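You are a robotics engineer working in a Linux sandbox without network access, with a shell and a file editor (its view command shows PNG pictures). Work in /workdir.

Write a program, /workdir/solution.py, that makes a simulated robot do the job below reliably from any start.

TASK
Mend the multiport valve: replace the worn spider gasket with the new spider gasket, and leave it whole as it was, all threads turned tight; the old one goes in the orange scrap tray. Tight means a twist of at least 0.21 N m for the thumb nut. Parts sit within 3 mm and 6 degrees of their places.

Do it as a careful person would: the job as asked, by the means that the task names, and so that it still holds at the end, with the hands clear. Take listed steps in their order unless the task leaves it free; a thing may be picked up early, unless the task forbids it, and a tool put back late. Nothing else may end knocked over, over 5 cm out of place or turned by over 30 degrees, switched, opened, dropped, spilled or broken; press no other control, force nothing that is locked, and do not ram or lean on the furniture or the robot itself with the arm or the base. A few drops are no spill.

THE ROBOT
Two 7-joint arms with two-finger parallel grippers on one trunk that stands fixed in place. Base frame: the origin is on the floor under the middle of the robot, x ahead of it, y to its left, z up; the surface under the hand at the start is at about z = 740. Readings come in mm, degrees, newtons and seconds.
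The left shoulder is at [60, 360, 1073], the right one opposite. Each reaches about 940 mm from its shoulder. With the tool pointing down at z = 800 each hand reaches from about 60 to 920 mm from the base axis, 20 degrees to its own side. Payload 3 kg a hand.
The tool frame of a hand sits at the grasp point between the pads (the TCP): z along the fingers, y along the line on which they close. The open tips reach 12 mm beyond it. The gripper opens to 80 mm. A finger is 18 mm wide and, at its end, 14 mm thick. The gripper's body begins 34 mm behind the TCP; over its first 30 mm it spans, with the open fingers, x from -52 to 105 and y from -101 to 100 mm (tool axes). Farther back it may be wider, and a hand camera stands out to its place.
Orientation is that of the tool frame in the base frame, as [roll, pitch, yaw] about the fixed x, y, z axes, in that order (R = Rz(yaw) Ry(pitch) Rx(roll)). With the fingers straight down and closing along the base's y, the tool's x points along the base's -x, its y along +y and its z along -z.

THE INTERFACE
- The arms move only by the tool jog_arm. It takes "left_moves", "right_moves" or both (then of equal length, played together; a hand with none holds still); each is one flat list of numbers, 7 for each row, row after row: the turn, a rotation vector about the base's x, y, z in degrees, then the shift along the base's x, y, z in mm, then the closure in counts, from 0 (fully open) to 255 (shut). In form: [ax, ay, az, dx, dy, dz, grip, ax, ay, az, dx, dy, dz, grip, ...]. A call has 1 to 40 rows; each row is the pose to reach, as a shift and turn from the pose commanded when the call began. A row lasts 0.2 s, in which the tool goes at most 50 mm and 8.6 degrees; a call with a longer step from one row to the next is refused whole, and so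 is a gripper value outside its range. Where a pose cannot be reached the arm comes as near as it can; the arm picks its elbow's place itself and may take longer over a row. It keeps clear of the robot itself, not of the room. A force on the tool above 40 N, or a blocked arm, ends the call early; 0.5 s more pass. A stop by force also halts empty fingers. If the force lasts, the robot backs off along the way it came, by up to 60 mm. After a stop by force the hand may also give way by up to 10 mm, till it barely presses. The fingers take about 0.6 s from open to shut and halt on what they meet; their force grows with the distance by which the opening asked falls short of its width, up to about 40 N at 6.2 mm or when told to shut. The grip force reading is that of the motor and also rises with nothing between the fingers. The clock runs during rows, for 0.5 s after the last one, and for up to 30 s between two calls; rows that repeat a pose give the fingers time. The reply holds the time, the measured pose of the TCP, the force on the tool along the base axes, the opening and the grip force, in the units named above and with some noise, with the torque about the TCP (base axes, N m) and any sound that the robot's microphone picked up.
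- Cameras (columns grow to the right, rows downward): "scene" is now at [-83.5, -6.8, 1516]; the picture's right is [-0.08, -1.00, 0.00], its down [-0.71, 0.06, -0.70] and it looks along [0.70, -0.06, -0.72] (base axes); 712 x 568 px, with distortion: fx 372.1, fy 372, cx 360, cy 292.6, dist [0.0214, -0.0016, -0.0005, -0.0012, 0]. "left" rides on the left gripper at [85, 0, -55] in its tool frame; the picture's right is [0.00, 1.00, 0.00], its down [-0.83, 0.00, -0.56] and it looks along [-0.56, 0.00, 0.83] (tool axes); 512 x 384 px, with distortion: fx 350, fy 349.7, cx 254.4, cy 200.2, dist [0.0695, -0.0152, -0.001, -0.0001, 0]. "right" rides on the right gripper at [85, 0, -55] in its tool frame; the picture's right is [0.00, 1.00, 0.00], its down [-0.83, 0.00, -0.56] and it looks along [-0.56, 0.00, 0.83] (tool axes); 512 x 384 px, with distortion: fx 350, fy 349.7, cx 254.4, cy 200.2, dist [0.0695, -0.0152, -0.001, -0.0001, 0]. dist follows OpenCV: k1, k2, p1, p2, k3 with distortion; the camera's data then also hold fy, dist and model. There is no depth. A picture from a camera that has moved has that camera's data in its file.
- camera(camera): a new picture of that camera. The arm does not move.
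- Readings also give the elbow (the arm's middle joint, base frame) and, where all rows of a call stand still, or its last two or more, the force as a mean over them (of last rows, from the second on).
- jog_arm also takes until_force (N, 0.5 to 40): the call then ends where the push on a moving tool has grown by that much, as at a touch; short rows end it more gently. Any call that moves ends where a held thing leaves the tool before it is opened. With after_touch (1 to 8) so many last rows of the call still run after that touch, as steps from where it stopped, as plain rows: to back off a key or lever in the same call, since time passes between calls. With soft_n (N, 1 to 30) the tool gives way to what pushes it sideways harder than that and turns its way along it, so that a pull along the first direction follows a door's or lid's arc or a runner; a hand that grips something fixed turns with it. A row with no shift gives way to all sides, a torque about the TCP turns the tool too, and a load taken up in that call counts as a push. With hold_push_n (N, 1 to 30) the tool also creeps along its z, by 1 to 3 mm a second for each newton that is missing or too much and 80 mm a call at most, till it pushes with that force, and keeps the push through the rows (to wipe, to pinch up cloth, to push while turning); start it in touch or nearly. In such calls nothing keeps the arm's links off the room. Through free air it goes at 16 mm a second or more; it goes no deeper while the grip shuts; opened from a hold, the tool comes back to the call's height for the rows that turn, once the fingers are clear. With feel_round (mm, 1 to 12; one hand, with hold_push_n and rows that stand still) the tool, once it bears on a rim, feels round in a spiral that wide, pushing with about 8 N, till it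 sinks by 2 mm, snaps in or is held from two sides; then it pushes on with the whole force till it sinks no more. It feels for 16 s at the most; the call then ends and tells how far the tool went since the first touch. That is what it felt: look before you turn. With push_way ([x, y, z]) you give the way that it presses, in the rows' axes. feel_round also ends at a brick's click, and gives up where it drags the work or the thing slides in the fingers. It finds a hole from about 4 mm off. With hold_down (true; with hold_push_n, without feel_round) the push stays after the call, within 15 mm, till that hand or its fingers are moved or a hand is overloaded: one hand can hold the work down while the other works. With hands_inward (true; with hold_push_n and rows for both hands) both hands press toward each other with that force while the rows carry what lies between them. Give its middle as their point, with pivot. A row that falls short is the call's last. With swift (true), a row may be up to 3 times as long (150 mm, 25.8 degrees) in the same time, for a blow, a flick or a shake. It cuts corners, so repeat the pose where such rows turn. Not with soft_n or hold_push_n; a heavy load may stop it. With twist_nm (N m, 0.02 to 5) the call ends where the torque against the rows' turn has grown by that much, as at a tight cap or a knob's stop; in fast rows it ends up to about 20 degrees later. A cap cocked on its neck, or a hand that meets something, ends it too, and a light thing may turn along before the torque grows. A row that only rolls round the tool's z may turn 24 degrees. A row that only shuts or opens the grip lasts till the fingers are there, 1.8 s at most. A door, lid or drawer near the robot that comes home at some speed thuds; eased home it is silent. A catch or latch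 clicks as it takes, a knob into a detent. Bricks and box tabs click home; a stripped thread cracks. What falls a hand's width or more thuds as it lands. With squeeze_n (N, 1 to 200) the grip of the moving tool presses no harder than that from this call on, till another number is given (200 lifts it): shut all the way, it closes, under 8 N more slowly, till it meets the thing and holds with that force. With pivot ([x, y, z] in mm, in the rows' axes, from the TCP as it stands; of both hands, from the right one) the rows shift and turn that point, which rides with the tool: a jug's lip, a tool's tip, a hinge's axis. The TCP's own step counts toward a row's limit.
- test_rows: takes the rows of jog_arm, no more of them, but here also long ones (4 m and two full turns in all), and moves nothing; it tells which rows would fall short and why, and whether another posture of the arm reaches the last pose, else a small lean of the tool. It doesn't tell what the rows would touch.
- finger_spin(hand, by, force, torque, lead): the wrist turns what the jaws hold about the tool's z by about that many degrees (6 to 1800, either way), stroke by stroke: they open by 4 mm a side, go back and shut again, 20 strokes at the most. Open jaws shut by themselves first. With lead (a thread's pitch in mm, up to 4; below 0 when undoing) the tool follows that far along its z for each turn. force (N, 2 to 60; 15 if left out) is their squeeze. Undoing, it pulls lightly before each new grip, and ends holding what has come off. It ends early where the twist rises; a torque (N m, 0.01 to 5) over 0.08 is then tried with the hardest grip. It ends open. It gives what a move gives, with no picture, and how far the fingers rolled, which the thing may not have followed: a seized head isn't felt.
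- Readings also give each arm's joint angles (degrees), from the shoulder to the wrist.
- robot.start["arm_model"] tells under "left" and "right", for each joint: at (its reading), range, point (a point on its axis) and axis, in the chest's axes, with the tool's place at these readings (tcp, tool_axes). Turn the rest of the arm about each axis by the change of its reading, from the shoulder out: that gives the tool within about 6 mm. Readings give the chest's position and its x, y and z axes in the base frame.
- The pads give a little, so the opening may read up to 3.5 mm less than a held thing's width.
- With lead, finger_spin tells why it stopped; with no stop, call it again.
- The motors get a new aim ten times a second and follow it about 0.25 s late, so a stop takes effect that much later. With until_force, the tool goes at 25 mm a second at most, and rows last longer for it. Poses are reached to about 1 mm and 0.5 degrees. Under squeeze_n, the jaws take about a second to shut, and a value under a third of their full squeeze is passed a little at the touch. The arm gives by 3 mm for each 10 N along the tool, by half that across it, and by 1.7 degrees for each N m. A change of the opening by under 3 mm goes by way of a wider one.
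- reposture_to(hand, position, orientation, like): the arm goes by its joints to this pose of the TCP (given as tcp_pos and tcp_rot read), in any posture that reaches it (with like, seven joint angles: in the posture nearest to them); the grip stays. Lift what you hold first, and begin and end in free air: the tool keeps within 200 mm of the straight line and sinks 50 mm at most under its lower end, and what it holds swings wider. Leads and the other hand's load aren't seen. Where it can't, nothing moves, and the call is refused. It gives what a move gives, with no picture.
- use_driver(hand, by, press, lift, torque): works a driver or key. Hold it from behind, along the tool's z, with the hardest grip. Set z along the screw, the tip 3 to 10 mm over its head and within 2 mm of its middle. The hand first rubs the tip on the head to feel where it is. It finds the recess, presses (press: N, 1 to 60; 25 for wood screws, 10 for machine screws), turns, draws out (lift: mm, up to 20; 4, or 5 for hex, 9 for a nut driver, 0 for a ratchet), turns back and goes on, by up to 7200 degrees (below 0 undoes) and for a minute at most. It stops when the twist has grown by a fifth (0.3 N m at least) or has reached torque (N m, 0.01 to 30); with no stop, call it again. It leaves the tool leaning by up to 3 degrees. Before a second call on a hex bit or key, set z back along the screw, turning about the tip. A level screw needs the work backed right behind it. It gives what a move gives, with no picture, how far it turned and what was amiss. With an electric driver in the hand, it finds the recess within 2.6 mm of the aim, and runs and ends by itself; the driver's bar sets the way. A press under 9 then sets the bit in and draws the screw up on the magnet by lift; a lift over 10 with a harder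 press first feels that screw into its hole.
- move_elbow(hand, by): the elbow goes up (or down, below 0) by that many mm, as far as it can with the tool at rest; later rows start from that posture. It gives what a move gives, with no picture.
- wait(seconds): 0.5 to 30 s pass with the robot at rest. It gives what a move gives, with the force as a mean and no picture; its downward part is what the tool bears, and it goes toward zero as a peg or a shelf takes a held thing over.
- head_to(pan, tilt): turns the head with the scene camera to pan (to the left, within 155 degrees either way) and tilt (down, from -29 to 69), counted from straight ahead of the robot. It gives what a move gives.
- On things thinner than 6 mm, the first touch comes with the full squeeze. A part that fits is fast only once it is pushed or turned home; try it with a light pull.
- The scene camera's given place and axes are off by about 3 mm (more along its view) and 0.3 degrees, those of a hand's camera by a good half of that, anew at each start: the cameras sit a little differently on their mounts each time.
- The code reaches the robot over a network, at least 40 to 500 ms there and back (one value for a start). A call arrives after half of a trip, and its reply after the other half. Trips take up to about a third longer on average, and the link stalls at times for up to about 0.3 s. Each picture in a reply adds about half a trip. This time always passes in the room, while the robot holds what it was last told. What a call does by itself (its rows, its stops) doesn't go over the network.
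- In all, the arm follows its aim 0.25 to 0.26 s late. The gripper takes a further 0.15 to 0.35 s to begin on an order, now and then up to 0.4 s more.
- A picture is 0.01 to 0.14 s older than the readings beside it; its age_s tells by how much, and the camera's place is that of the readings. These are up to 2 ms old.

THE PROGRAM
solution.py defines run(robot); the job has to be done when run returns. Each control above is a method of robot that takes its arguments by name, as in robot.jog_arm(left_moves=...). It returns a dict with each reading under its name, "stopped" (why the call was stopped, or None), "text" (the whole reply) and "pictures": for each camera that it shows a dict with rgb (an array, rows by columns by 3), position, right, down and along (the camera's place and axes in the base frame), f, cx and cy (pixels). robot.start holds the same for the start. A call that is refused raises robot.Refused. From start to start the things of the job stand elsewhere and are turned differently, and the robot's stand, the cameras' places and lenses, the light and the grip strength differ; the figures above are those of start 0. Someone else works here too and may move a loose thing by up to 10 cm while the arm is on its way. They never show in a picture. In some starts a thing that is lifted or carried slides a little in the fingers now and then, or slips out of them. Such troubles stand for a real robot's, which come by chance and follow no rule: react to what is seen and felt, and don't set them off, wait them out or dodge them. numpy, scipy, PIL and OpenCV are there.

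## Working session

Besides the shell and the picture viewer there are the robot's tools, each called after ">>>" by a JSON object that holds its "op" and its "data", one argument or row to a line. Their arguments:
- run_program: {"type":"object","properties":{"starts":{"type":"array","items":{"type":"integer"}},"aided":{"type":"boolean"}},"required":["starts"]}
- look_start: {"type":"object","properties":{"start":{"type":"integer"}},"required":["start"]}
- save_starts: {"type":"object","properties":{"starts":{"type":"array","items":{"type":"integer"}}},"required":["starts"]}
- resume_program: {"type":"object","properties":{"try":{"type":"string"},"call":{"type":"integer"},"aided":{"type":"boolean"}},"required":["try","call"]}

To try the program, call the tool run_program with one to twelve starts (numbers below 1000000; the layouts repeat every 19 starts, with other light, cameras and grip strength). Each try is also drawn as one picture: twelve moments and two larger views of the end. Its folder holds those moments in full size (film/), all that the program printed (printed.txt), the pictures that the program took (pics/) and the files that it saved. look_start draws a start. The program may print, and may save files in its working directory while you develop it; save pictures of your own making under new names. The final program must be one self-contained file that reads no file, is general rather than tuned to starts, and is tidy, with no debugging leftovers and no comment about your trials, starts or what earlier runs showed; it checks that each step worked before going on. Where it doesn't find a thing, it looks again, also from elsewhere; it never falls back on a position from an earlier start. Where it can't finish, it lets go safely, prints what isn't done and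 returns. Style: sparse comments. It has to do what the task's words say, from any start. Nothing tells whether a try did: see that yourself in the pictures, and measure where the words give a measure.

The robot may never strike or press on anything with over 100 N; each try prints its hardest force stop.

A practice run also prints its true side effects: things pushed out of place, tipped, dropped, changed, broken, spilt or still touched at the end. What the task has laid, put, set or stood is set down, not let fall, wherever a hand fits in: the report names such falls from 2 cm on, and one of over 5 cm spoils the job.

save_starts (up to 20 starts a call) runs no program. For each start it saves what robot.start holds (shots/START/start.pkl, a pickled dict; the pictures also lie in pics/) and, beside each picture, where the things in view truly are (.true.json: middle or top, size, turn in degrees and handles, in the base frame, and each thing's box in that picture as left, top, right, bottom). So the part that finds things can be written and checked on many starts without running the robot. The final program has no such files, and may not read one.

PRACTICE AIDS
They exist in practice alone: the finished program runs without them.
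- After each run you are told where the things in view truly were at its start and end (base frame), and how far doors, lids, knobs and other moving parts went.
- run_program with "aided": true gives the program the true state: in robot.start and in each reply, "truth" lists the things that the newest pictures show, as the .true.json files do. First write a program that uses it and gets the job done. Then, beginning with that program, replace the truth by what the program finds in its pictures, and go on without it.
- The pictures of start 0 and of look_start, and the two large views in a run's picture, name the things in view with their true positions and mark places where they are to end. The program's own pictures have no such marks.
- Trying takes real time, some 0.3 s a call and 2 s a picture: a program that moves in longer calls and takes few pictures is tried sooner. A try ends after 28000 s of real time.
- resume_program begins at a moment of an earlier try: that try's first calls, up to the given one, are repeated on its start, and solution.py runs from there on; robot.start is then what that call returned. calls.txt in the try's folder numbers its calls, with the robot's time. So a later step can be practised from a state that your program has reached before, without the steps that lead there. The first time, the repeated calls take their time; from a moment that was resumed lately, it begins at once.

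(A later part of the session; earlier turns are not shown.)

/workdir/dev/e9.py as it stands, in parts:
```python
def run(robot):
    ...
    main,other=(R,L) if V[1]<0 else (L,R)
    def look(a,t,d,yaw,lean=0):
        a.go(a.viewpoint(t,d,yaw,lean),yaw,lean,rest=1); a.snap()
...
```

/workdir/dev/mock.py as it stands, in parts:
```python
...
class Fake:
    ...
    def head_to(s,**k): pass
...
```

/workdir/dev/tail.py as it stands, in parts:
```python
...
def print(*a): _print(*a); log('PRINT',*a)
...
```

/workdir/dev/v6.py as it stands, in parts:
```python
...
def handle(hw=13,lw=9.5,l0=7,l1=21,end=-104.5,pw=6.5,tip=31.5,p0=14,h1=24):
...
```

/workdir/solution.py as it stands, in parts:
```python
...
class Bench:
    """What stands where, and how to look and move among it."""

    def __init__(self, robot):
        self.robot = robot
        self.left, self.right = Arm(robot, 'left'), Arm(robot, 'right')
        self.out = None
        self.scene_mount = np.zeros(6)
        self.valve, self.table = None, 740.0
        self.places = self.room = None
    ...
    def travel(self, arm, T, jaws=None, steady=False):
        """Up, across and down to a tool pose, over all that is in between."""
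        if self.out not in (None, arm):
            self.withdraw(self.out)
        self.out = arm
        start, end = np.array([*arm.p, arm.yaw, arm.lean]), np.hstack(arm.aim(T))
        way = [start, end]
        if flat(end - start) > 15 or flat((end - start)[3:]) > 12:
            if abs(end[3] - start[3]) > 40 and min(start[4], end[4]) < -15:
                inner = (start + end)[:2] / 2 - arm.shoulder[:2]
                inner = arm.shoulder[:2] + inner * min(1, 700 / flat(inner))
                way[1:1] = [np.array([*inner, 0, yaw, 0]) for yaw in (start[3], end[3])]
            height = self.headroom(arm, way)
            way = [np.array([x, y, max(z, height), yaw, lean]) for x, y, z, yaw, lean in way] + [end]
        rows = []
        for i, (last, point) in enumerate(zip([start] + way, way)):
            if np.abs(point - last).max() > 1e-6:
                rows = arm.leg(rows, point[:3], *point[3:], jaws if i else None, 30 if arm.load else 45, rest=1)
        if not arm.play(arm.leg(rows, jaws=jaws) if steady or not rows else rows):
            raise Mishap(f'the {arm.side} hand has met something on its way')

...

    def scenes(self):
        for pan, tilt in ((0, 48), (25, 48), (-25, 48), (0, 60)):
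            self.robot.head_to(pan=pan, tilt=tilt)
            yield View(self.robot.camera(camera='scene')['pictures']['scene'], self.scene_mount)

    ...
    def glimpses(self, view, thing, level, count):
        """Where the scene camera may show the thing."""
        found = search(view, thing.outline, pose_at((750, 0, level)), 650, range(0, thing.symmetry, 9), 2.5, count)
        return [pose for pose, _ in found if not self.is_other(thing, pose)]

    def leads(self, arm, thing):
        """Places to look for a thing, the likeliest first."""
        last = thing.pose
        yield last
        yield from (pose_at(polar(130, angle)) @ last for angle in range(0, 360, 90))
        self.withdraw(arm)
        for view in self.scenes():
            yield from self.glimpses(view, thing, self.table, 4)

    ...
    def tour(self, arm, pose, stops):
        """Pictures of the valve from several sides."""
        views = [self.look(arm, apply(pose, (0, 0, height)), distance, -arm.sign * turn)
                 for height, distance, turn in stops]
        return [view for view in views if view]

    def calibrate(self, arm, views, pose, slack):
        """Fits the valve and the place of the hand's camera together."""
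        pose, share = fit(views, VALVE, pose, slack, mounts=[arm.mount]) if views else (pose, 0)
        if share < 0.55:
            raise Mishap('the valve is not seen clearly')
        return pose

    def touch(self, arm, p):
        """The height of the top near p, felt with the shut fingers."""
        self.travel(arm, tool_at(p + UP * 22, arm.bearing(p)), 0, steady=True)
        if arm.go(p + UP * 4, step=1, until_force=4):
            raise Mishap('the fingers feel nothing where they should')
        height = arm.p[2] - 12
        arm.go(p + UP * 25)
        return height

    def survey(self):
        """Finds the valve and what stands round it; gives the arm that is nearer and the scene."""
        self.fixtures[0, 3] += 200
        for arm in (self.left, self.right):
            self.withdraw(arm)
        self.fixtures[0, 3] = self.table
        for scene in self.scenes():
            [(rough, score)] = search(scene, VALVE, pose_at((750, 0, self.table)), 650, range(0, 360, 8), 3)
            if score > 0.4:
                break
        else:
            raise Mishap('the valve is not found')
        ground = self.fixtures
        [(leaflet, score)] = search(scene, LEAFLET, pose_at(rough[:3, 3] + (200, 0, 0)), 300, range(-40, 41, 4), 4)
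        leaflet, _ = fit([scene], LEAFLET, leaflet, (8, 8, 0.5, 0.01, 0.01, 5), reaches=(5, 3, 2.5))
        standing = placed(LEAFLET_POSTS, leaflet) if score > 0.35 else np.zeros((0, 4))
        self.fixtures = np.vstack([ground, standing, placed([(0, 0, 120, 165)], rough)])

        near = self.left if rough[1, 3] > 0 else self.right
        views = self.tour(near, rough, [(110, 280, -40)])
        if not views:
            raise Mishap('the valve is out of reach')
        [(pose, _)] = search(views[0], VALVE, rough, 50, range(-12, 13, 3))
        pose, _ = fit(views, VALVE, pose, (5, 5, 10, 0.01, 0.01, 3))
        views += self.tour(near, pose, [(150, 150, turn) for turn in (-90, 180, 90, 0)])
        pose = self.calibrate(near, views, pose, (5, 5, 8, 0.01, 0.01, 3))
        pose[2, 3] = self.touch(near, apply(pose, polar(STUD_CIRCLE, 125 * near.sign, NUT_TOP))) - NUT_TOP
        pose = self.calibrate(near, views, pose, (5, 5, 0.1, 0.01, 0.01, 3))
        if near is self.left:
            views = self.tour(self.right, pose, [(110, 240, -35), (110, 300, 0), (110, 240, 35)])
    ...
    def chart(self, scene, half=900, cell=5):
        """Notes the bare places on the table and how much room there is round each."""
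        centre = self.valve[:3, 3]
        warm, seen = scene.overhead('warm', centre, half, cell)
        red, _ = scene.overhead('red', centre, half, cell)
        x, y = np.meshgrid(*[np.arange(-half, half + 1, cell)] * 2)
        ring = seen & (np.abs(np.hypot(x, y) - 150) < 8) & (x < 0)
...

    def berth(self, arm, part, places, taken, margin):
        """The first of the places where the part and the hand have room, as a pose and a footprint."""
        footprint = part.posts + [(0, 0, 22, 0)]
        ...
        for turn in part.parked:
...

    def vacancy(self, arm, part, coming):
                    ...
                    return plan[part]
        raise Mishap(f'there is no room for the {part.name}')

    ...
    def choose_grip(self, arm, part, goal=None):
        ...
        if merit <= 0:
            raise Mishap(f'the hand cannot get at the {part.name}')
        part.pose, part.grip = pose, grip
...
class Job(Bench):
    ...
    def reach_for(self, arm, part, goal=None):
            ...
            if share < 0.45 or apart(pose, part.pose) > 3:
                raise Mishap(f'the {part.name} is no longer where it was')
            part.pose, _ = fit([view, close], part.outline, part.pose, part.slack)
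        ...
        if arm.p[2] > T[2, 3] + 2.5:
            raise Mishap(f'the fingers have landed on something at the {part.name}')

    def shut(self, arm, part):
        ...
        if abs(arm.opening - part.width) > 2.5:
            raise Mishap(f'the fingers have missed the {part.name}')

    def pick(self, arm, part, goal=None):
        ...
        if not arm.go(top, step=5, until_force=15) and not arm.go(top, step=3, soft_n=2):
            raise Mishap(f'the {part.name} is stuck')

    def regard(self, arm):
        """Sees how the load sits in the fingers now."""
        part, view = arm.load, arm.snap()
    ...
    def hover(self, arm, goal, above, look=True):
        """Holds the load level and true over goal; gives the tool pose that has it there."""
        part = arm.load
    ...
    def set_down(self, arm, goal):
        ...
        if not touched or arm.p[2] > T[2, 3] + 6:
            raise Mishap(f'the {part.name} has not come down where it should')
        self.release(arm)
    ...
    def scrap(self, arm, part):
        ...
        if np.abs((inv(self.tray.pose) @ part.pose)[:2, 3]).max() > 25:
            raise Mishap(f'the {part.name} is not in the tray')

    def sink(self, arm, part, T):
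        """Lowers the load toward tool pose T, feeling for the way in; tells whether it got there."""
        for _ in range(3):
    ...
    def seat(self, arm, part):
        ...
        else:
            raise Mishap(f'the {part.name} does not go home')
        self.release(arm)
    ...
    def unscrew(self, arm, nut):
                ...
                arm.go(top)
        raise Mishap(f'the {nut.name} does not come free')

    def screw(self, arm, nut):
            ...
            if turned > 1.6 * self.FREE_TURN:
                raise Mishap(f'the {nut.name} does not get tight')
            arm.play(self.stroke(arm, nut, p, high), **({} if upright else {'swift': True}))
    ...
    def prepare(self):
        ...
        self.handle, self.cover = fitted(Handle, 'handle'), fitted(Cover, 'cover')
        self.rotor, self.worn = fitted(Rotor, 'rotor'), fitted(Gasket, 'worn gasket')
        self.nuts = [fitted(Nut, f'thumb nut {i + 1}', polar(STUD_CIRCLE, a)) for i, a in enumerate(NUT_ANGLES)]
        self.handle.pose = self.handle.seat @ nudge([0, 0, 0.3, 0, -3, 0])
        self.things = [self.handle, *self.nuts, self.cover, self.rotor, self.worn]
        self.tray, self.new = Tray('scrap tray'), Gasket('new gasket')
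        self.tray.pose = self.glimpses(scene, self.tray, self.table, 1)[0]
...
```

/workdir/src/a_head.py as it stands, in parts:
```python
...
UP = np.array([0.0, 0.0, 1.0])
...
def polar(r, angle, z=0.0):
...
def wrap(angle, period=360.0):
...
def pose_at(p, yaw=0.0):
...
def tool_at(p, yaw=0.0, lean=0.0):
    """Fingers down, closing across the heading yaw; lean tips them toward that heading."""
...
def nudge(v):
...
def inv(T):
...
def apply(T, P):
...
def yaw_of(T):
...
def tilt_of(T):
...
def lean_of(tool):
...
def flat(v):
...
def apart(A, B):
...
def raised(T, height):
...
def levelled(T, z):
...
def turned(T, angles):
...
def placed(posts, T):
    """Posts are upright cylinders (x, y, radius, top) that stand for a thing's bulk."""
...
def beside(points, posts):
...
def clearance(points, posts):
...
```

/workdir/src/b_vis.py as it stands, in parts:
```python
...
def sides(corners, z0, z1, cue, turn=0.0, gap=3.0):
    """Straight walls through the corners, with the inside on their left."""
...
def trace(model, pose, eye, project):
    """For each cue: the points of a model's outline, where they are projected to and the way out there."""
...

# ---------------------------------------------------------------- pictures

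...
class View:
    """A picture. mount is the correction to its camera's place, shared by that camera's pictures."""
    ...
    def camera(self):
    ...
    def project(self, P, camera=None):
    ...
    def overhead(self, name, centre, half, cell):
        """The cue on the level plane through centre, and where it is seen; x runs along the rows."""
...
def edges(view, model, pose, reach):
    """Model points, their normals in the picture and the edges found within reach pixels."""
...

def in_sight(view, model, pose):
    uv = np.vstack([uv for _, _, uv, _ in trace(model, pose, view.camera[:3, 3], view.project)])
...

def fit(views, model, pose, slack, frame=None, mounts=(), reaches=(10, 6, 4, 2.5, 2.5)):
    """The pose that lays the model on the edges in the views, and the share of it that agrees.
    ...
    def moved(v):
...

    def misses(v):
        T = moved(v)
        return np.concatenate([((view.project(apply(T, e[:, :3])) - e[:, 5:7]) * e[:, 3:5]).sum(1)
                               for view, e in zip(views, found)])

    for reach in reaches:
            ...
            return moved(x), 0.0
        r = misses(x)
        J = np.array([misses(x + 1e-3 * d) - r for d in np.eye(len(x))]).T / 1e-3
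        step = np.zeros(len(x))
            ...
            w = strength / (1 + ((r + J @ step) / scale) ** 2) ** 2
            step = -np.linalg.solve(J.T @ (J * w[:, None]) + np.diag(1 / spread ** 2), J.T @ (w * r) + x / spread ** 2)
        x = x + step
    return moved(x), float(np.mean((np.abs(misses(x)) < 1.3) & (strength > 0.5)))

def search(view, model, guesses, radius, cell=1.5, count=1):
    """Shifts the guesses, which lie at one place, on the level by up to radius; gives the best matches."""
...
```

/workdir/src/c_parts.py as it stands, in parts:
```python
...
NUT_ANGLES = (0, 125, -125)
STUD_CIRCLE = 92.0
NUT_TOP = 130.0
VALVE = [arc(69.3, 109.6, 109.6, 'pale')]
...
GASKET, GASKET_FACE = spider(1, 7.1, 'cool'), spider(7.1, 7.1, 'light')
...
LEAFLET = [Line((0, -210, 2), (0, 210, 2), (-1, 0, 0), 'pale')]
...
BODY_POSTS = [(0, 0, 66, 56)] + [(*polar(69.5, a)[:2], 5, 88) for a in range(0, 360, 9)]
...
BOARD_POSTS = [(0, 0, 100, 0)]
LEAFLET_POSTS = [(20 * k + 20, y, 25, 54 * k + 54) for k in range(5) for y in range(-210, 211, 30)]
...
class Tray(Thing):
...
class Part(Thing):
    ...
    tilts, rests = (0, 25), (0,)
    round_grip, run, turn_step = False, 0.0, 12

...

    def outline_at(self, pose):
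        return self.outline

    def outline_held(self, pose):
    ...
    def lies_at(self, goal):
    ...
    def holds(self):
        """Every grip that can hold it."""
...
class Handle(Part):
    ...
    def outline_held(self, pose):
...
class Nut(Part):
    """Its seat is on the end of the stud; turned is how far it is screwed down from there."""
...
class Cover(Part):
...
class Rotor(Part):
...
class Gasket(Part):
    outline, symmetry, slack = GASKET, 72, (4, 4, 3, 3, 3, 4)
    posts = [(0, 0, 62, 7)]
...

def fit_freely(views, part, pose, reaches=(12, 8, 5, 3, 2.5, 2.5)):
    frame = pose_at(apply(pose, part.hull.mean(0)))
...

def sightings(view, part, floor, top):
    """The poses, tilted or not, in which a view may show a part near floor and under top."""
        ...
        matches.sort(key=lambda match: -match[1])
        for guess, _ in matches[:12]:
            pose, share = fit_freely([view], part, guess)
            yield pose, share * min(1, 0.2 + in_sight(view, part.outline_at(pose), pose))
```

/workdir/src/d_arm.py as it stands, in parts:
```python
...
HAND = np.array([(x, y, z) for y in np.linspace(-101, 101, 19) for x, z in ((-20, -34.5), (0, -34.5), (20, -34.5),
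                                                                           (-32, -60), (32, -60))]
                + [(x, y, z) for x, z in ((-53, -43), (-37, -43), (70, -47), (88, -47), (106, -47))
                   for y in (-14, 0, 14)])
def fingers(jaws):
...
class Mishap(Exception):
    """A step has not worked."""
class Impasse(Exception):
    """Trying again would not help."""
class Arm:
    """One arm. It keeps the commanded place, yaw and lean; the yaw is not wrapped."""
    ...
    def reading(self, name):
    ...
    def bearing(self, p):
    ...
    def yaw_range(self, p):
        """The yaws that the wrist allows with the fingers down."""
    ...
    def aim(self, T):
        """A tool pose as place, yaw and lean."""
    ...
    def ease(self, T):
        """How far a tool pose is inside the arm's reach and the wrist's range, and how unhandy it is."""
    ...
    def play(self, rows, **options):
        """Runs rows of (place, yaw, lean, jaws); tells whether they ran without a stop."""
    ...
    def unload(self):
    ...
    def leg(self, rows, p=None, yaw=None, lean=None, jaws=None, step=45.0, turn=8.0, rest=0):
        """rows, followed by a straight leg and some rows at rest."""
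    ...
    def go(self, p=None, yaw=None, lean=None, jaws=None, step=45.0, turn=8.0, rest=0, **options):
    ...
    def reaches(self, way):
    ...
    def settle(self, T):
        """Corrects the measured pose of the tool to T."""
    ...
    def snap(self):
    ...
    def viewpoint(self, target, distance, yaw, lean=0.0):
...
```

```bash
cd /workdir && python3 - <<'E'
p='src/b_vis.py'; s=open(p).read()
a=s.index('def in_sight'); b=s.index('def fit(')
s=s[:a]+'''def misses(view, pose, found):
    return ((view.project(apply(pose, found[:, :3])) - found[:, 5:7]) * found[:, 3:5]).sum(1)


def agreement(view, model, pose):
    """The share of a model's outline that a view bears out; little of it may be out of sight."""
    found = edges(view, model, pose, 2.5)
    whole = sum(len(P) for _, P, _, _ in trace(model, pose, view.camera[:3, 3], view.project))
    return np.sum((np.abs(misses(view, pose, found)) < 1.3) & (found[:, 7] > 0.5)) / max(len(found), 0.8 * whole)


'''+s[b:]
s=s.replace('''    def misses(v):
        T = moved(v)
        return np.concatenate([((view.project(apply(T, e[:, :3])) - e[:, 5:7]) * e[:, 3:5]).sum(1)
                               for view, e in zip(views, found)])
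''','''    def errors(v):
        T = moved(v)
        return np.concatenate([misses(view, T, e) for view, e in zip(views, found)])
''').replace("r = misses(x)","r = errors(x)").replace("np.array([misses(x + 1e-3","np.array([errors(x + 1e-3").replace("np.abs(misses(x))","np.abs(errors(x))")
s=s.replace('''            step = -np.linalg.solve(J.T @ (J * w[:, None]) + np.diag(1 / spread ** 2), J.T @ (w * r) + x / spread ** 2)
''','''            step = -np.linalg.solve(J.T @ (J * w[:, None]) + np.diag(spread ** -2.0), J.T @ (w * r) + x / spread ** 2)
''')
open(p,'w').write(s)
p='src/c_parts.py'; s=open(p).read()
a=s.index('def fit_freely'); b=s.index('def sightings')
s=s[:a]+'''def fit_freely(views, part, pose):
    """The part's pose, which may be tilted, and the least agreement among the views."""
    model, frame = part.outline_at(pose), pose_at(part.middle(pose))
    pose, _ = fit(views, model, pose, (8, 8, 12, 10, 10, 8), frame, reaches=(10 * len(views), 8, 5, 3, 2.5, 2.5))
    return pose, min(agreement(view, model, pose) for view in views)


'''+s[b:]
s=s.replace('''        for guess, _ in matches[:12]:
            pose, share = fit_freely([view], part, guess)
            yield pose, share * min(1, 0.2 + in_sight(view, part.outline_at(pose), pose))
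''','''        yield from (fit_freely([view], part, guess) for guess, _ in matches[:12])
''')
s=s.replace('''    def outline_at(self, pose):
        return self.outline
''','''    def middle(self, pose):
        return apply(pose, self.hull.mean(0))

    def outline_at(self, pose):
        return self.outline
''')
open(p,'w').write(s)
E
cat > src/e_job.py <<'E'


# ---------------------------------------------------------------- the bench

class Bench:
    """What stands where, and how to look and move among it."""

    def __init__(self, robot):
        self.robot = robot
        self.left, self.right = Arm(robot, 'left'), Arm(robot, 'right')
        self.out = None
        self.scene_mount = np.zeros(6)
        self.valve, self.table = None, 740.0
        self.places = self.room = None
        self.fixtures, self.things = np.array([(0, 0, 5000, self.table + 200)]), []

    def posts(self, but=None, wander=0.0):
        """All that may be in the way, the table first; what is loose is widened by wander."""
        held = (self.left.load, self.right.load, but)
        return np.vstack([self.fixtures] + [placed(t.posts, t.pose) + (0, 0, 0 if t.fitted else wander, 0)
                                            for t in self.things if t not in held])

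    def bring_out(self, arm):
        if self.out not in (None, arm):
            self.withdraw(self.out)
        self.out = arm

    def withdraw(self, arm):
        self.out = arm
        self.travel(arm, tool_at((310, 540 * arm.sign, 1020)), None if arm.load else 80)
        self.out = None

    def route(self, arm, T):
        """Waypoints up, across and down to a tool pose, over all that is in between."""
        start, end = np.array([*arm.p, arm.yaw, arm.lean]), np.hstack(arm.aim(T))
        if flat(end - start) < 15 and flat((end - start)[3:]) < 12:
            return [start, end]
        way = [start, end]
        if abs(end[3] - start[3]) > 40 and min(start[4], end[4]) < -15:
            inner = (start + end)[:2] / 2 - arm.shoulder[:2]
            inner = arm.shoulder[:2] + inner * min(1, 700 / flat(inner))
            way[1:1] = [np.array([*inner, 0, yaw, 0]) for yaw in (start[3], end[3])]
        posts, bulk, height = self.posts(wander=100), arm.bulk, 0
        for a, b in zip(way, way[1:]):
            for x, y, _, yaw, lean in np.linspace(a, b, 20):
                points = apply(tool_at((x, y, 0), yaw, lean), bulk)
                height = max(height, (posts[:, 3] - points[:, 2:])[beside(points, posts) < 20].max())
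        height += 25 if arm.load else 15
        return [start] + [np.array([x, y, max(z, height), yaw, lean]) for x, y, z, yaw, lean in way] + [end]

    def travel(self, arm, T, jaws=None):
        self.bring_out(arm)
        way, rows = self.route(arm, T), []
        for i, (last, point) in enumerate(zip(way, way[1:])):
            if np.abs(point - last).max() > 1e-6:
                rows = arm.leg(rows, point[:3], *point[3:], jaws if i else None, 30 if arm.load else 45, rest=1)
        if not arm.play(arm.leg(rows, jaws=jaws)):
            raise Mishap(f'the {arm.side} hand has met something on its way')

    def scenes(self):
        for pan, tilt in ((0, 48), (25, 48), (-25, 48), (0, 60)):
            self.robot.head_to(pan=pan, tilt=tilt)
            yield View(self.robot.camera(camera='scene')['pictures']['scene'], self.scene_mount)

    def look(self, arm, target, distance=230, turn=0.0, leans=(0, 12, 24)):
        """A hand picture of a point, from the nearest clear place that the arm reaches, or None."""
        for more in (0, 40, 80, 130):
            for lean in leans:
                T = arm.viewpoint(target, distance + more, arm.bearing(target) + turn, lean)
                if arm.spare(T) > 3 and clearance(apply(T, arm.bulk), self.posts()) > 20:
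                    self.travel(arm, T, None if arm.load else 80)
                    return arm.snap()
        return None

    def is_other(self, thing, pose):
        others = [t for t in self.things if type(t) is type(thing) and t is not thing]
        return any(np.linalg.norm((t.pose - pose)[:3, 3]) < 20 for t in others)

    def spot(self, view, thing, guess):
        """The upright thing's pose in a view, as near to guess as may be, or None."""
        x, y, z = guess[:3, 3]
        for level in (z, self.table) if z > self.table + 6 else (self.table,):
            guesses = turned(pose_at((x, y, level)), range(0, thing.symmetry, 6))
            found = search(view, thing.outline, guesses, 130, count=4)
            found = [fit([view], thing.outline, pose, thing.slack) for pose, _ in found]
            found = [pose for pose, share in found if share > thing.sure and not self.is_other(thing, pose)]
            if found:
                return min(found, key=lambda pose: apart(pose, guess))
        return None

    def glimpses(self, view, thing, level, count):
        """Where the scene camera may show the thing."""
        guesses = turned(pose_at((750, 0, level)), range(0, thing.symmetry, 9))
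        found = search(view, thing.outline, guesses, 650, 2.5, count)
        return [pose for pose, _ in found if not self.is_other(thing, pose)]

    def leads(self, thing, level):
        """Places to look for a thing, the likeliest first."""
        last = thing.pose
        yield last
        yield from (pose_at(polar(170, angle)) @ last for angle in (0, 180, 60, 120, 240, 300))
        for pan, tilt in ((0, 48), (25, 48), (-25, 48)):
            if self.out:
                self.withdraw(self.out)
            yield from self.glimpses(self.scene(pan, tilt), thing, level, 3)

    def locate(self, arm, thing, leads):
        """Finds a thing that stands upright; gives the view that shows it."""
        for guess in leads:
            for _ in range(3):
                view = self.look(arm, apply(guess, (0, 0, 15)))
                pose = view and self.spot(view, thing, guess)
                if pose is None:
                    break
                if apart(pose, guess) < 35:
                    thing.pose = pose
                    return view
                guess = pose
        raise Mishap(f'the {thing.name} is not seen where it was')

    def nearest(self, part, p):
        """The arms in the order in which they suit a place."""
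        return sorted((self.left, self.right), key=lambda arm: flat(p - arm.shoulder) - 150 * (arm is part.arm))

    def find(self, part):
        """Finds a part however it lies, from a view straight down and one aslant."""
        for guess in self.leads(part, self.table):
            floor = np.append(guess[:2, 3], self.table)
            arm, posts = self.nearest(part, floor)[0], self.posts(but=part)
            view = self.look(arm, floor, 380, 180, (-30, -40))
            top = min(posts[beside(floor[None], posts)[0] < 200, 3].max(), self.table + 140)
            found = sorted(sightings(view, part, floor, top), key=lambda match: -match[1]) if view else []
            found = [pose for pose, share in found if share > 0.4 and not self.is_other(part, pose)][:6]
            for turn in (0, -70, 70, 140) if found else ():
                aslant = self.look(arm, part.middle(found[0]), 210, -arm.sign * turn)
                fits = [fit_freely([view, aslant], part, pose) for pose in found] if aslant else []
                pose, share = max(fits, key=lambda match: match[1], default=(None, 0))
                if share > part.plain and not self.is_other(part, pose):
                    part.pose = pose
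                    return
        raise Impasse(f'the {part.name} is not found')

    def tour(self, arm, pose, stops):
        """Pictures of the valve from several sides."""
        views = [self.look(arm, apply(pose, (0, 0, height)), distance, -arm.sign * turn)
                 for height, distance, turn in stops]
        return [view for view in views if view]

    def calibrate(self, arm, views, pose, slack):
        """Fits the valve and the place of the hand's camera together."""
        pose, share = fit(views, VALVE, pose, slack, mounts=[arm.mount]) if views else (pose, 0)
        if share < 0.55:
            raise Mishap('the valve is not seen clearly')
        return pose

    def touch(self, arm, p):
        """The height of the top near p, felt with the shut fingers."""
        self.travel(arm, tool_at(p + UP * 22, arm.bearing(p)), 0)
        if arm.go(p + UP * 4, step=1, until_force=4):
            raise Mishap('the fingers feel nothing where they should')
        height = arm.p[2] - 12
        arm.go(p + UP * 25)
        return height

    def survey(self):
        """Finds the valve and what stands round it; gives the arm that is nearer and the scene."""
        for arm in (self.left, self.right):
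            self.withdraw(arm)
        guesses = turned(pose_at((750, 0, self.table)), range(0, 360, 8))
        for pan, tilt in ((0, 48), (25, 48), (-25, 48), (0, 60)):
            scene = self.scene(pan, tilt)
            [(rough, score)] = search(scene, VALVE, guesses, 650, 3)
            if score > 0.4:
                break
        else:
            raise Mishap('the valve is not found')
        guesses = turned(pose_at(rough[:3, 3] + (200, 0, 0)), range(-40, 41, 4))
        [(leaflet, score)] = search(scene, LEAFLET, guesses, 300, 4)
        leaflet, _ = fit([scene], LEAFLET, leaflet, (8, 8, 0.5, 0.01, 0.01, 5), reaches=(5, 3, 2.5))
        standing = placed(LEAFLET_POSTS if score > 0.35 else [], leaflet)
        self.fixtures = np.vstack([(0, 0, 5000, self.table), standing, placed([(0, 0, 120, 165)], rough)])

        near, far = (self.left, self.right) if rough[1, 3] > 0 else (self.right, self.left)
        views = self.tour(near, rough, [(110, 280, -40)])
        if not views:
            raise Mishap('the valve is out of reach')
        [(pose, _)] = search(views[0], VALVE, turned(rough, range(-12, 13, 3)), 50)
        pose, _ = fit(views, VALVE, pose, (5, 5, 10, 0.01, 0.01, 3))
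        views += self.tour(near, pose, [(150, 150, turn) for turn in (-90, 180, 90, 0)])
        pose = self.calibrate(near, views, pose, (5, 5, 8, 0.01, 0.01, 3))
        pose[2, 3] = self.touch(near, apply(pose, polar(STUD_CIRCLE, 125 * near.sign, NUT_TOP))) - NUT_TOP
        pose = self.calibrate(near, views, pose, (5, 5, 0.1, 0.01, 0.01, 3))
        self.calibrate(far, self.tour(far, pose, [(110, 240, -35), (110, 300, 0), (110, 240, 35)]), pose, (0.01,) * 6)

        self.valve, self.table = pose, pose[2, 3]
        shift = pose[:3, 3] - rough[:3, 3]
        self.scene_mount[:3] += scene.given[:3, :3].T @ shift
        self.fixtures = np.vstack([(0, 0, 5000, self.table), placed(standing, pose_at(shift)),
                                   placed(BODY_POSTS, pose)])
        self.chart(scene)
        return near, scene

    def chart(self, scene, half=900, cell=5):
        """Notes the bare places on the table and how much room there is round each."""
        centre, ticks = self.valve[:3, 3], np.arange(-half, half + 1, cell)
        warm, seen = scene.overhead('warm', centre, half, cell)
        red, _ = scene.overhead('red', centre, half, cell)
        x, y = np.meshgrid(ticks, ticks)
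        ring = seen & (np.abs(np.hypot(x, y) - 150) < 8) & (x < 0)
        bare = seen & (warm > 0.5 * np.median(warm[ring])) & (red < np.median(red[ring]) + 0.15)
        _, patches = cv2.connectedComponents(bare.astype(np.uint8))
        top = np.argwhere(np.isin(patches, patches[ring & bare]))[:, ::-1].astype(np.int32)
        top = cv2.fillConvexPoly(np.zeros(bare.shape, np.uint8), cv2.convexHull(top), 1)
        room = cv2.distanceTransform(bare & cv2.erode(top, np.ones((13, 13))), cv2.DIST_L2, 5) * cell
        self.places = (np.dstack([x, y, 0 * x]) + centre)[::2, ::2][room[::2, ::2] > 25]
        self.room = RegularGridInterpolator((ticks + centre[0], ticks + centre[1]), room.T.astype(float),
                                            bounds_error=False, fill_value=0)


# ---------------------------------------------------------------- places and grips

class Planner(Bench):
    """Where parts can go and how the hands can take them."""

    def stance(self, part, pose, grip, margin=0.0):
        """Of a part's equal poses, the one that its arm takes best with this grip, and its merit."""
        others = self.posts(but=part)
        around = others[beside(pose[None, :3, 3], others)[0] > 0]
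        options = []
        for P in turned(pose, range(0, 360, part.symmetry)):
            T = P @ grip
            least, unhandy = part.arm.ease(T)
            if least > margin:
                least = min(least, clearance(apply(T, fingers(part.jaws)), around) - 3,
                            clearance(apply(T, HAND), np.vstack([others, placed(part.posts, P)])) - 3)
            least -= margin
            options.append((least if least <= 0 else 100 + min(least, 10) - unhandy, P))
        return max(options, key=lambda option: option[0])

    def best_grip(self, part):
        """The best usual grip on a part where it stands that also serves at its goal: merit, pose, grip."""
        options = []
        for place, yaw in part.grips:
            for lean in part.leans:
                grip = tool_at(place, yaw, lean)
                merit, pose = self.stance(part, part.pose, grip)
                if part.goal is not None:
                    merit = min(merit, self.stance(part, part.goal, grip)[0])
                options.append((merit - abs(lean) if merit > 0 else merit, pose, grip))
        return max(options, key=lambda option: option[0])

    def choose_grip(self, part):
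        merit, part.pose, part.grip = self.best_grip(part)
        if merit <= 0:
            raise Mishap(f'the hand cannot get at the {part.name}')

    def berth(self, part, grip, places, taken, margin):
        """The first of the places where the part and the hand have room, as a pose and a footprint."""
        footprint = part.posts + [(0, 0, 22, 0)]
        for turn in turned(pose_at(0, yaw_of(self.valve)), part.parked):
            free = places
            for x, y, r, _ in placed(footprint, turn):
                points = free + (x, y, 0)
                free = free[np.minimum(self.room(points[:, :2]), beside(points, taken).min(1)) > r + margin]
            for place in free[:300]:
                merit, pose = self.stance(part, pose_at(place) @ turn, grip, margin=10)
                if merit > 0:
                    return pose, placed(footprint, pose)
        return None, None

    def vacancy(self, part):
        """A bare place on the table for the part that leaves room for those still to come off."""
        reach = np.linalg.norm((self.places - part.arm.shoulder)[:, :2], axis=1)
        cost = np.linalg.norm(self.places - self.valve[:3, 3], axis=1) + 3 * np.maximum(reach - 700, 0)
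        places = self.places[[i for i in np.argsort(cost) if reach[i] < 785]]
        coming = [t for t in self.things if t.fitted and t is not part and not isinstance(t, Gasket)]
        queue = sorted([part] + coming, key=lambda other: -other.size)
        for wanted in (queue, [other for other in queue if other.size >= part.size], [part]):
            for margins in ((35, 22, 10), (22, 10), (10,)):
                taken, plan = self.posts(but=part)[1:], {}
                for other in wanted:
                    grip = part.grip if other is part else tool_at(*other.grips[0])
                    berths = (self.berth(other, grip, places, taken, margin) for margin in margins)
                    plan[other], footprint = next((b for b in berths if b[0] is not None), (None, None))
                    if footprint is None:
                        break
                    taken = np.vstack([taken, footprint])
                else:
                    return plan[part]
        raise Mishap(f'there is no room for the {part.name}')

    def first_reached(self, arm, options):
        """The best of (merit, tool pose, ...) that the arm gets to, or None."""
        for option in sorted(options, key=lambda option: -option[0])[:20]:
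            self.bring_out(arm)
            if arm.reaches(self.route(arm, option[1])[1:]):
                return option
        return None

    def pickups(self, arm, part):
        """Ways to take a part however it lies: merit, tool pose and grip."""
        posts, tips = self.posts(but=part), fingers(part.jaws + 8)
        for grip in part.holds():
            exact = part.pose @ grip
            p, yaw, lean = arm.aim(exact)
            if abs(exact[2, 1]) > 0.5 or not -56 < lean < 30 or clearance(apply(grip, HAND), part.posts) < 1:
                continue
            beyond = max(0, lean_of(grip) - 34, -45 - lean_of(grip))
            worth = -beyond / 2 - 100 * (beyond > 14) - abs(lean) / 4 - 40 * abs(exact[2, 1])
            for askew in (0, -20, 20, -40, 40):
                for lift in (0, 4, 8):
                    T = tool_at(p + UP * lift, yaw + askew, lean)
                    spare, unhandy = arm.ease(T)
                    free = min(clearance(apply(T, tips), posts), clearance(apply(T, HAND), posts) - 2, spare - 3)
                    if free > 1.5:
                        merit = worth - abs(askew) - lift + min(free, 8) - unhandy + self.chance.normal(0, 3)
                        yield merit, T, grip @ pose_at(exact[2, :3] * lift)
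                        break

    def setdowns(self, arm, part):
        """Ways to put the load on a roomy place, upright if the hand can, else with its top toward its arm."""
        posts, places = self.posts()[1:], self.places[::7]
        free = np.minimum(self.room(places[:, :2]) + 40, beside(places, posts).min(1)).clip(0, 140)
        reach = np.max([np.linalg.norm((places - a.shoulder)[:, :2], axis=1) for a in (arm, part.arm)], 0)
        worth = free / 3 - np.linalg.norm(places - arm.p, axis=1) / 20 - np.maximum(reach - 700, 0) / 2
        hand, tip = np.vstack([HAND, fingers(part.jaws + 8)]), lean_of(part.grip)
        for i in np.argsort(-worth)[:8]:
            for lean in {0, *np.clip(tip, -45, (10, 20, 28, 34))}:
                for yaw in range(0, 360, 15):
                    T = tool_at(0, yaw, lean)
                    hull = apply(T @ inv(part.grip), part.hull)
                    T[:3, 3] = places[i] - (*hull[:, :2].mean(0), hull[:, 2].min())
                    pose, points = T @ inv(part.grip), apply(T, hand)
                    spare, unhandy = arm.ease(T)
                    if spare < 5 or points[:, 2].min() < self.table + 0.3 or clearance(points, posts) < 10:
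                        continue
                    if tilt_of(pose) < 45:
                        amiss = 2 * tilt_of(pose) + abs(wrap(yaw_of(pose) - yaw_of(self.valve), part.symmetry)) / 8
                    else:
                        amiss = 130 + abs(tilt_of(pose) - 82) + 40 * pose[:3, 2] @ polar(1, part.arm.bearing(places[i]))
                    if clearance(apply(pose, part.hull), posts) > 10:
                        yield worth[i] - amiss - unhandy + self.chance.normal(0, 2), T


# ---------------------------------------------------------------- handling

class Hands(Planner):
    """Taking, setting down, fitting and turning."""
    TWIST = 0.36

    def descend(self, arm, part, T, short):
        """Lowers the open fingers round a part; they may stop short by so much."""
        arm.settle(raised(T, part.top + 22 - T[2, 3]))
        arm.go(T[:3, 3], step=4, until_force=5)
        if arm.p[2] > T[2, 3] + short:
            raise Mishap(f'the fingers have landed on something at the {part.name}')
        part.grip = part.grip @ pose_at((inv(T) @ arm.tool)[:3, 3] * (1, 0, 1))

    def reach_for(self, part):
        """Brings the open fingers round a part, after a last look from close by if it stands loose."""
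        arm = part.arm
        view = None if part.fitted else self.locate(arm, part, [part.pose])
        self.choose_grip(part)
        T = part.pose @ part.grip
        self.travel(arm, raised(T, part.top + 22 - T[2, 3]), part.jaws)
        if view:
            close = arm.snap()
            pose, share = fit([close], part.outline, part.pose, part.slack)
            if share < 0.45 or apart(pose, part.pose) > 3:
                raise Mishap(f'the {part.name} is no longer where it was')
            part.pose, _ = fit([view, close], part.outline, part.pose, part.slack)
        self.descend(arm, part, part.pose @ part.grip, 2.5)

    def check_hold(self, arm, part, play=2.5):
        if abs(arm.opening - part.width) > play:
            raise Mishap(f'the fingers have missed the {part.name}')

    def lift(self, arm, part, height):
        start = arm.p
        arm.load, part.fitted = part, False
        top = start + UP * height
        if not arm.go(top, step=5, until_force=15) and not arm.go(top, step=3, soft_n=2):
            arm.go(start, step=2, until_force=5)
            self.release(arm)
            raise Mishap(f'the {part.name} is stuck')

    def take(self, part):
        arm = part.arm
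        arm.go(jaws=0)
        self.check_hold(arm, part)
        if isinstance(part, Nut) and part.fitted:
            self.unscrew(arm, part)
        self.lift(arm, part, part.entry + 8 if part.fitted else 20)

    def release(self, arm):
        part = arm.unload()
        arm.go(jaws=min(80, arm.opening + part.jaws - part.width))

    def back_off(self, arm, part):
        arm.go(np.append(arm.p[:2], max(arm.p[2], part.top) + 22), step=10)

    def regard(self, arm):
        """Sees how the load sits in the fingers now."""
        part, view = arm.load, arm.snap()
        model, best, most = part.outline_held(view.tool @ inv(part.grip)), None, 0.4
        for x, z, tip in ((0, 0, 0), (5, 0, 0), (-5, 0, 0), (0, 6, 0), (0, -6, 0), (0, 14, 0), (0, 0, 7), (0, 0, -7)):
            start = view.tool @ nudge([x, 0, z, 0, tip, 0]) @ inv(part.grip)
            pose, share = fit([view], model, start, part.slide, view.tool, reaches=(20, 12, 7, 4, 2.5, 2.5))
            if share > most + 0.05:
                best, most = pose, share
        if best is not None:
            part.grip = inv(best) @ view.tool

    def hover(self, arm, goal, above):
        """Holds the load level and true over goal; gives the tool pose that has it there."""
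        part = arm.load
        _, goal = self.stance(part, goal, part.grip)
        self.travel(arm, raised(goal @ part.grip, above + 20))
        self.regard(arm)
        T = goal @ part.grip
        if arm.go(*arm.aim(raised(T, above)), step=5, rest=1, until_force=6):
            arm.settle(raised(T, above))
        return T

    def set_down(self, arm, goal):
        part = arm.load
        T = self.hover(arm, goal, 30)
        rows = arm.leg(arm.leg([], T[:3, 3] + UP * 10, step=5), T[:3, 3] - UP * 10, step=2)
        if arm.play(rows, until_force=3.5) or arm.p[2] > T[2, 3] + 6:
            raise Mishap(f'the {part.name} has not come down where it should')
        self.release(arm)
        part.pose = levelled(part.pose, goal[2, 3])
        self.back_off(arm, part)

    def sink(self, arm, part, T):
        """Lowers the load toward tool pose T, feeling for the way in; tells whether it got there."""
        for _ in range(3):
            arm.go(np.append(arm.p[:2], T[2, 3] - 5), step=2, until_force=5)
            gap = arm.p[2] - T[2, 3]
            if gap < part.leeway[1]:
                break
            arm.go(rest=2, hold_push_n=9, feel_round=4, push_way=[0, 0, -1])
            if arm.p[2] - T[2, 3] > gap - 1.5:
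                break
        return -3 < arm.p[2] - T[2, 3] < part.leeway[1]

    def seat(self, arm, part):
        for _ in range(3):
            T = self.hover(arm, part.seat, part.entry + 4)
            if self.sink(arm, part, T):
                break
            arm.go(np.append(arm.p[:2], T[2, 3] + part.entry + 8), step=5)
        else:
            raise Mishap(f'the {part.name} does not go home')
        self.release(arm)
        part.pose, part.fitted = part.seat, True

    def inspect(self, arm, part):
        """Looks whether a part that has been let go sits in its place."""
        view, model, home = arm.snap(), part.outline_at(part.seat), raised(part.seat, -part.run)
        part.pose, share = fit([view], model, home, (3,) * 6, pose_at(part.middle(home)))
        if share < 0.45 or not part.lies_at(part.seat):
            part.pose = home
            self.find(part)
        if not part.lies_at(part.seat):
            raise Mishap(f'the {part.name} does not sit right')
        part.pose = part.seat

    def swing(self, arm, p, lean):
        """The yaws between which the hand can turn a nut."""
        if abs(lean) < 15:
            return arm.yaw_range(p)
        back, posts = arm.bearing(p) - 180 * arm.sign, self.posts()
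        yaws = [yaw for yaw in back + arm.sign * np.arange(-33, 46, 2)
                if clearance(apply(tool_at(p, yaw, lean), HAND), posts) > 3]
        if len(yaws) < 10:
            raise Mishap('the hand has no room to turn')
        return min(yaws), max(yaws)

    def regrip(self, arm, nut, p, yaw, lean, then=None):
        """Lets go of a nut, takes it again at yaw and undoes it up to the yaw then."""
        pace, options = (23, {}) if abs(lean) < 15 else (16, {'swift': True})
        rows = arm.leg(arm.leg([], lean=lean, jaws=nut.jaws), p, yaw, turn=pace)
        rows = arm.leg(rows, jaws=0)
        if then is not None:
            rows = arm.leg(rows, p + UP * (then - yaw) / 360 * nut.pitch, then, turn=pace)
        if not arm.play(rows, **options):
            raise Mishap(f'the hand has met something at the {nut.name}')
        self.check_hold(arm, nut)

    def unscrew(self, arm, nut):
        p, handy, lean = arm.aim(nut.pose @ nut.grip)
        low, high = self.swing(arm, p, lean)
        limit = min(nut.turned, 0) - nut.thread
        while nut.turned > limit:
            if nut.turned <= 0:
                self.regrip(arm, nut, p, handy, lean)
                if arm.go(p + UP * 6, step=2, until_force=10):
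                    nut.turned = 0
                    return
                arm.go(p)
            self.regrip(arm, nut, p, low, lean, then=high)
            nut.turned -= high - low
        raise Mishap(f'the {nut.name} does not come free')

    def stands_twist(self, arm, nut, p, yaw, lean):
        """Turns a nut on in small steps; tells whether it bears the full twist at rest."""
        self.regrip(arm, nut, p, yaw, lean)
        for _ in range(10):
            arm.go(yaw=arm.yaw - 4, rest=3)
            nut.turned += 4
            if -arm.reading('moment')[2] > self.TWIST:
                return True
        return False

    def screw(self, arm, nut):
        self.choose_grip(nut)
        p, _, lean = arm.aim(nut.pose @ nut.grip)
        if abs(lean - arm.lean) > 15:
            self.back_off(arm, nut)
            self.reach_for(nut)
        arm.go(p, lean=lean)
        low, high = self.swing(arm, p, lean)
        while nut.turned < 1.6 * nut.thread:
            self.regrip(arm, nut, p, high, lean)
            pace = 8 if abs(lean) > 15 else 23 if nut.turned < nut.thread - 700 else 12
            free = arm.go(p - UP * (high - low) / 360 * nut.pitch, low, turn=pace, twist_nm=self.TWIST)
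            nut.turned += high - arm.yaw
            if not free and self.stands_twist(arm, nut, p, (low + high) / 2 + 20, lean):
                arm.go(jaws=nut.jaws)
                if nut.turned < 0.8 * nut.thread:
                    raise Mishap(f'the {nut.name} jams on its way down')
                return
        raise Mishap(f'the {nut.name} does not get tight')

    def lay(self, arm):
        """Sets the load down on a free place, or where it is if there is none."""
        part = arm.load
        option = self.first_reached(arm, self.setdowns(arm, part))
        if option:
            self.travel(arm, raised(option[1], 25))
        arm.go(np.append(arm.p[:2], option[1][2, 3] - 15 if option else self.table + 10), step=2, until_force=3.5)
        self.release(arm)
        self.back_off(arm, part)

    def free_hand(self):
        arm = self.out
        if arm and arm.load:
            self.lay(arm)
        elif arm:
            arm.go(jaws=min(80, arm.opening + 14))
            arm.go(arm.p + UP * 30, step=10)

    def rescue(self, part):
        """Finds a part that has gone astray and brings it to where it can be taken the usual way."""
        for _ in range(5):
            self.find(part)
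            part.fitted = part.lies_at(part.seat)
            standing = levelled(part.pose, self.table)
            if part.fitted or part.lies_at(standing):
                part.pose = part.seat if part.fitted else standing
                if self.best_grip(part)[0] > 0:
                    return
            for arm in self.nearest(part, part.pose[:3, 3]):
                option = self.first_reached(arm, self.pickups(arm, part))
                if option:
                    break
            else:
                raise Mishap(f'the hands cannot get at the {part.name}')
            _, T, part.grip = option
            self.travel(arm, raised(T, part.top + 22 - T[2, 3]), part.jaws + 8)
            self.descend(arm, part, T, 6)
            arm.go(jaws=0)
            self.check_hold(arm, part, 0.35 * part.width)
            self.lift(arm, part, part.entry + 8)
            self.lay(arm)
        raise Mishap(f'the {part.name} cannot be stood up')


# ---------------------------------------------------------------- the job

class Job(Hands):
    def __init__(self, robot):
        super().__init__(robot)
        self.handle, self.cover, self.rotor = Handle('handle'), Cover('cover'), Rotor('rotor')
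        self.nuts = [Nut(f'thumb nut {i + 1}') for i in range(len(NUT_ANGLES))]
        self.worn, self.new, self.tray = Gasket('worn gasket'), Gasket('new gasket'), Tray('scrap tray')
        self.steps = [(self.take_off, part) for part in (self.handle, *self.nuts, self.cover, self.rotor)]
        self.steps += [(self.scrap, self.worn)]
        self.steps += [(self.put_on, part) for part in (self.new, self.rotor, self.cover, *self.nuts, self.handle)]

    def prepare(self):
        self.things = []
        near, scene = self.survey()
        offsets = dict(zip(self.nuts, [polar(STUD_CIRCLE, a) for a in NUT_ANGLES]))
        for part in (self.handle, *self.nuts, self.cover, self.rotor, self.worn):
            part.pose = part.seat = self.valve @ pose_at(offsets.get(part, 0) + UP * part.level)
            part.arm, part.fitted = near, True
            self.things.append(part)
        self.handle.pose = self.handle.seat @ nudge([0, 0, 0.3, 0, -3, 0])
        self.tray.pose = self.glimpses(scene, self.tray, self.table, 1)[0]
        self.things.append(self.tray)
        self.new.pose = self.glimpses(scene, self.new, self.table + 20, 2)[0]
        for part, place in ((self.worn, self.tray.pose), (self.new, self.new.pose)):
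            part.arm = self.left if place[1, 3] > self.valve[1, 3] else self.right
        self.locate(self.new.arm, self.new, self.leads(self.new, self.table + 20))
        self.new.seat = self.worn.seat
        self.fixtures = np.vstack([self.fixtures, placed(BOARD_POSTS, self.new.pose)])
        self.things.append(self.new)

    def take_off(self, part):
        self.reach_for(part)
        berth = self.vacancy(part)
        self.take(part)
        try:
            self.set_down(part.arm, berth)
        finally:
            if part.arm.load:
                self.fixtures = np.vstack([self.fixtures, placed([(0, 0, 1, 0)], berth)])

    def is_scrapped(self, part):
        self.locate(part.arm, self.tray, self.leads(self.tray, self.table))
        self.locate(part.arm, part, [part.pose])
        inside = (inv(self.tray.pose) @ part.pose)[:3, 3]
        return np.abs(inside[:2]).max() < 25 and inside[2] < self.tray.floor + 6

    def scrap(self, part):
        self.locate(part.arm, self.tray, self.leads(self.tray, self.table))
        part.goal = pose_at(apply(self.tray.pose, UP * self.tray.floor), yaw_of(self.valve))
        self.reach_for(part)
        self.take(part)
        self.set_down(part.arm, part.goal)
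        if not self.is_scrapped(part):
            raise Mishap(f'the {part.name} is not in the tray')

    def put_on(self, part):
        part.goal = part.seat
        self.reach_for(part)
        self.take(part)
        self.seat(part.arm, part)
        if isinstance(part, Nut):
            self.screw(part.arm, part)
        self.back_off(part.arm, part)
        self.inspect(part.arm, part)

    def attempt(self, step, part):
        if part.astray:
            self.rescue(part)
        part.astray = True
        step(part)
        part.astray = False

    def persist(self, tries, action, *arguments):
        for i in range(tries):
            try:
                if i:
                    self.free_hand()
                return action(*arguments)
            except (Mishap, self.robot.Refused) as trouble:
                print(f'Trouble: {trouble}.')
        raise Impasse('the trouble keeps coming back')

    def clear_away(self):
        if self.out and self.out.load:
            self.free_hand()
        if self.out:
            self.withdraw(self.out)

    def work(self):
        self.persist(3, self.prepare)
        while self.steps:
            self.persist(8, self.attempt, *self.steps[0])
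            del self.steps[0]


def run(robot):
    job = Job(robot)
    try:
        job.work()
    except Impasse as impasse:
        undone = [f"{step.__name__.replace('_', ' ')} the {part.name}" for step, part in job.steps]
        print(f"Stopped: {impasse}. Not done: {', '.join(undone)}.")
    try:
        job.persist(4, job.clear_away)
    except Impasse:
        print('Not done: the hands are not clear.')
E
python3 - <<'E'
p='/workdir/src/e_job.py'; s=open(p).read()
a=s.index('    def scenes'); b=s.index('    def look(')
s=s[:a]+'''    def scene(self, pan, tilt):
        self.robot.head_to(pan=pan, tilt=tilt)
        return View(self.robot.camera(camera='scene')['pictures']['scene'], self.scene_mount)

'''+s[b:]
s=s.replace('''    """Where parts can go and how the hands can take them."""
''','''    """Where parts can go and how the hands can take them."""
    chance = np.random.default_rng(0)
''')
open(p,'w').write(s)
p='/workdir/src/c_parts.py'; s=open(p).read()
s=s.replace("    round_grip, run, turn_step = False, 0.0, 12","    round_grip, run, turn_step, plain = False, 0.0, 12, 0.45")
s=s.replace("    outline, symmetry, slack = GASKET, 72, (4, 4, 3, 3, 3, 4)","    outline, symmetry, slack, plain = GASKET, 72, (4, 4, 3, 3, 3, 4), 0.55")
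open(p,'w').write(s)
E
cat src/*.py > /tmp/all.py && python3 -m py_compile /tmp/all.py && wc -l /tmp/all.py; python3 -m pyflakes /tmp/all.py 2>&1 | head
```

```text
1397 /tmp/all.py
python3.13: No module named pyflakes
```

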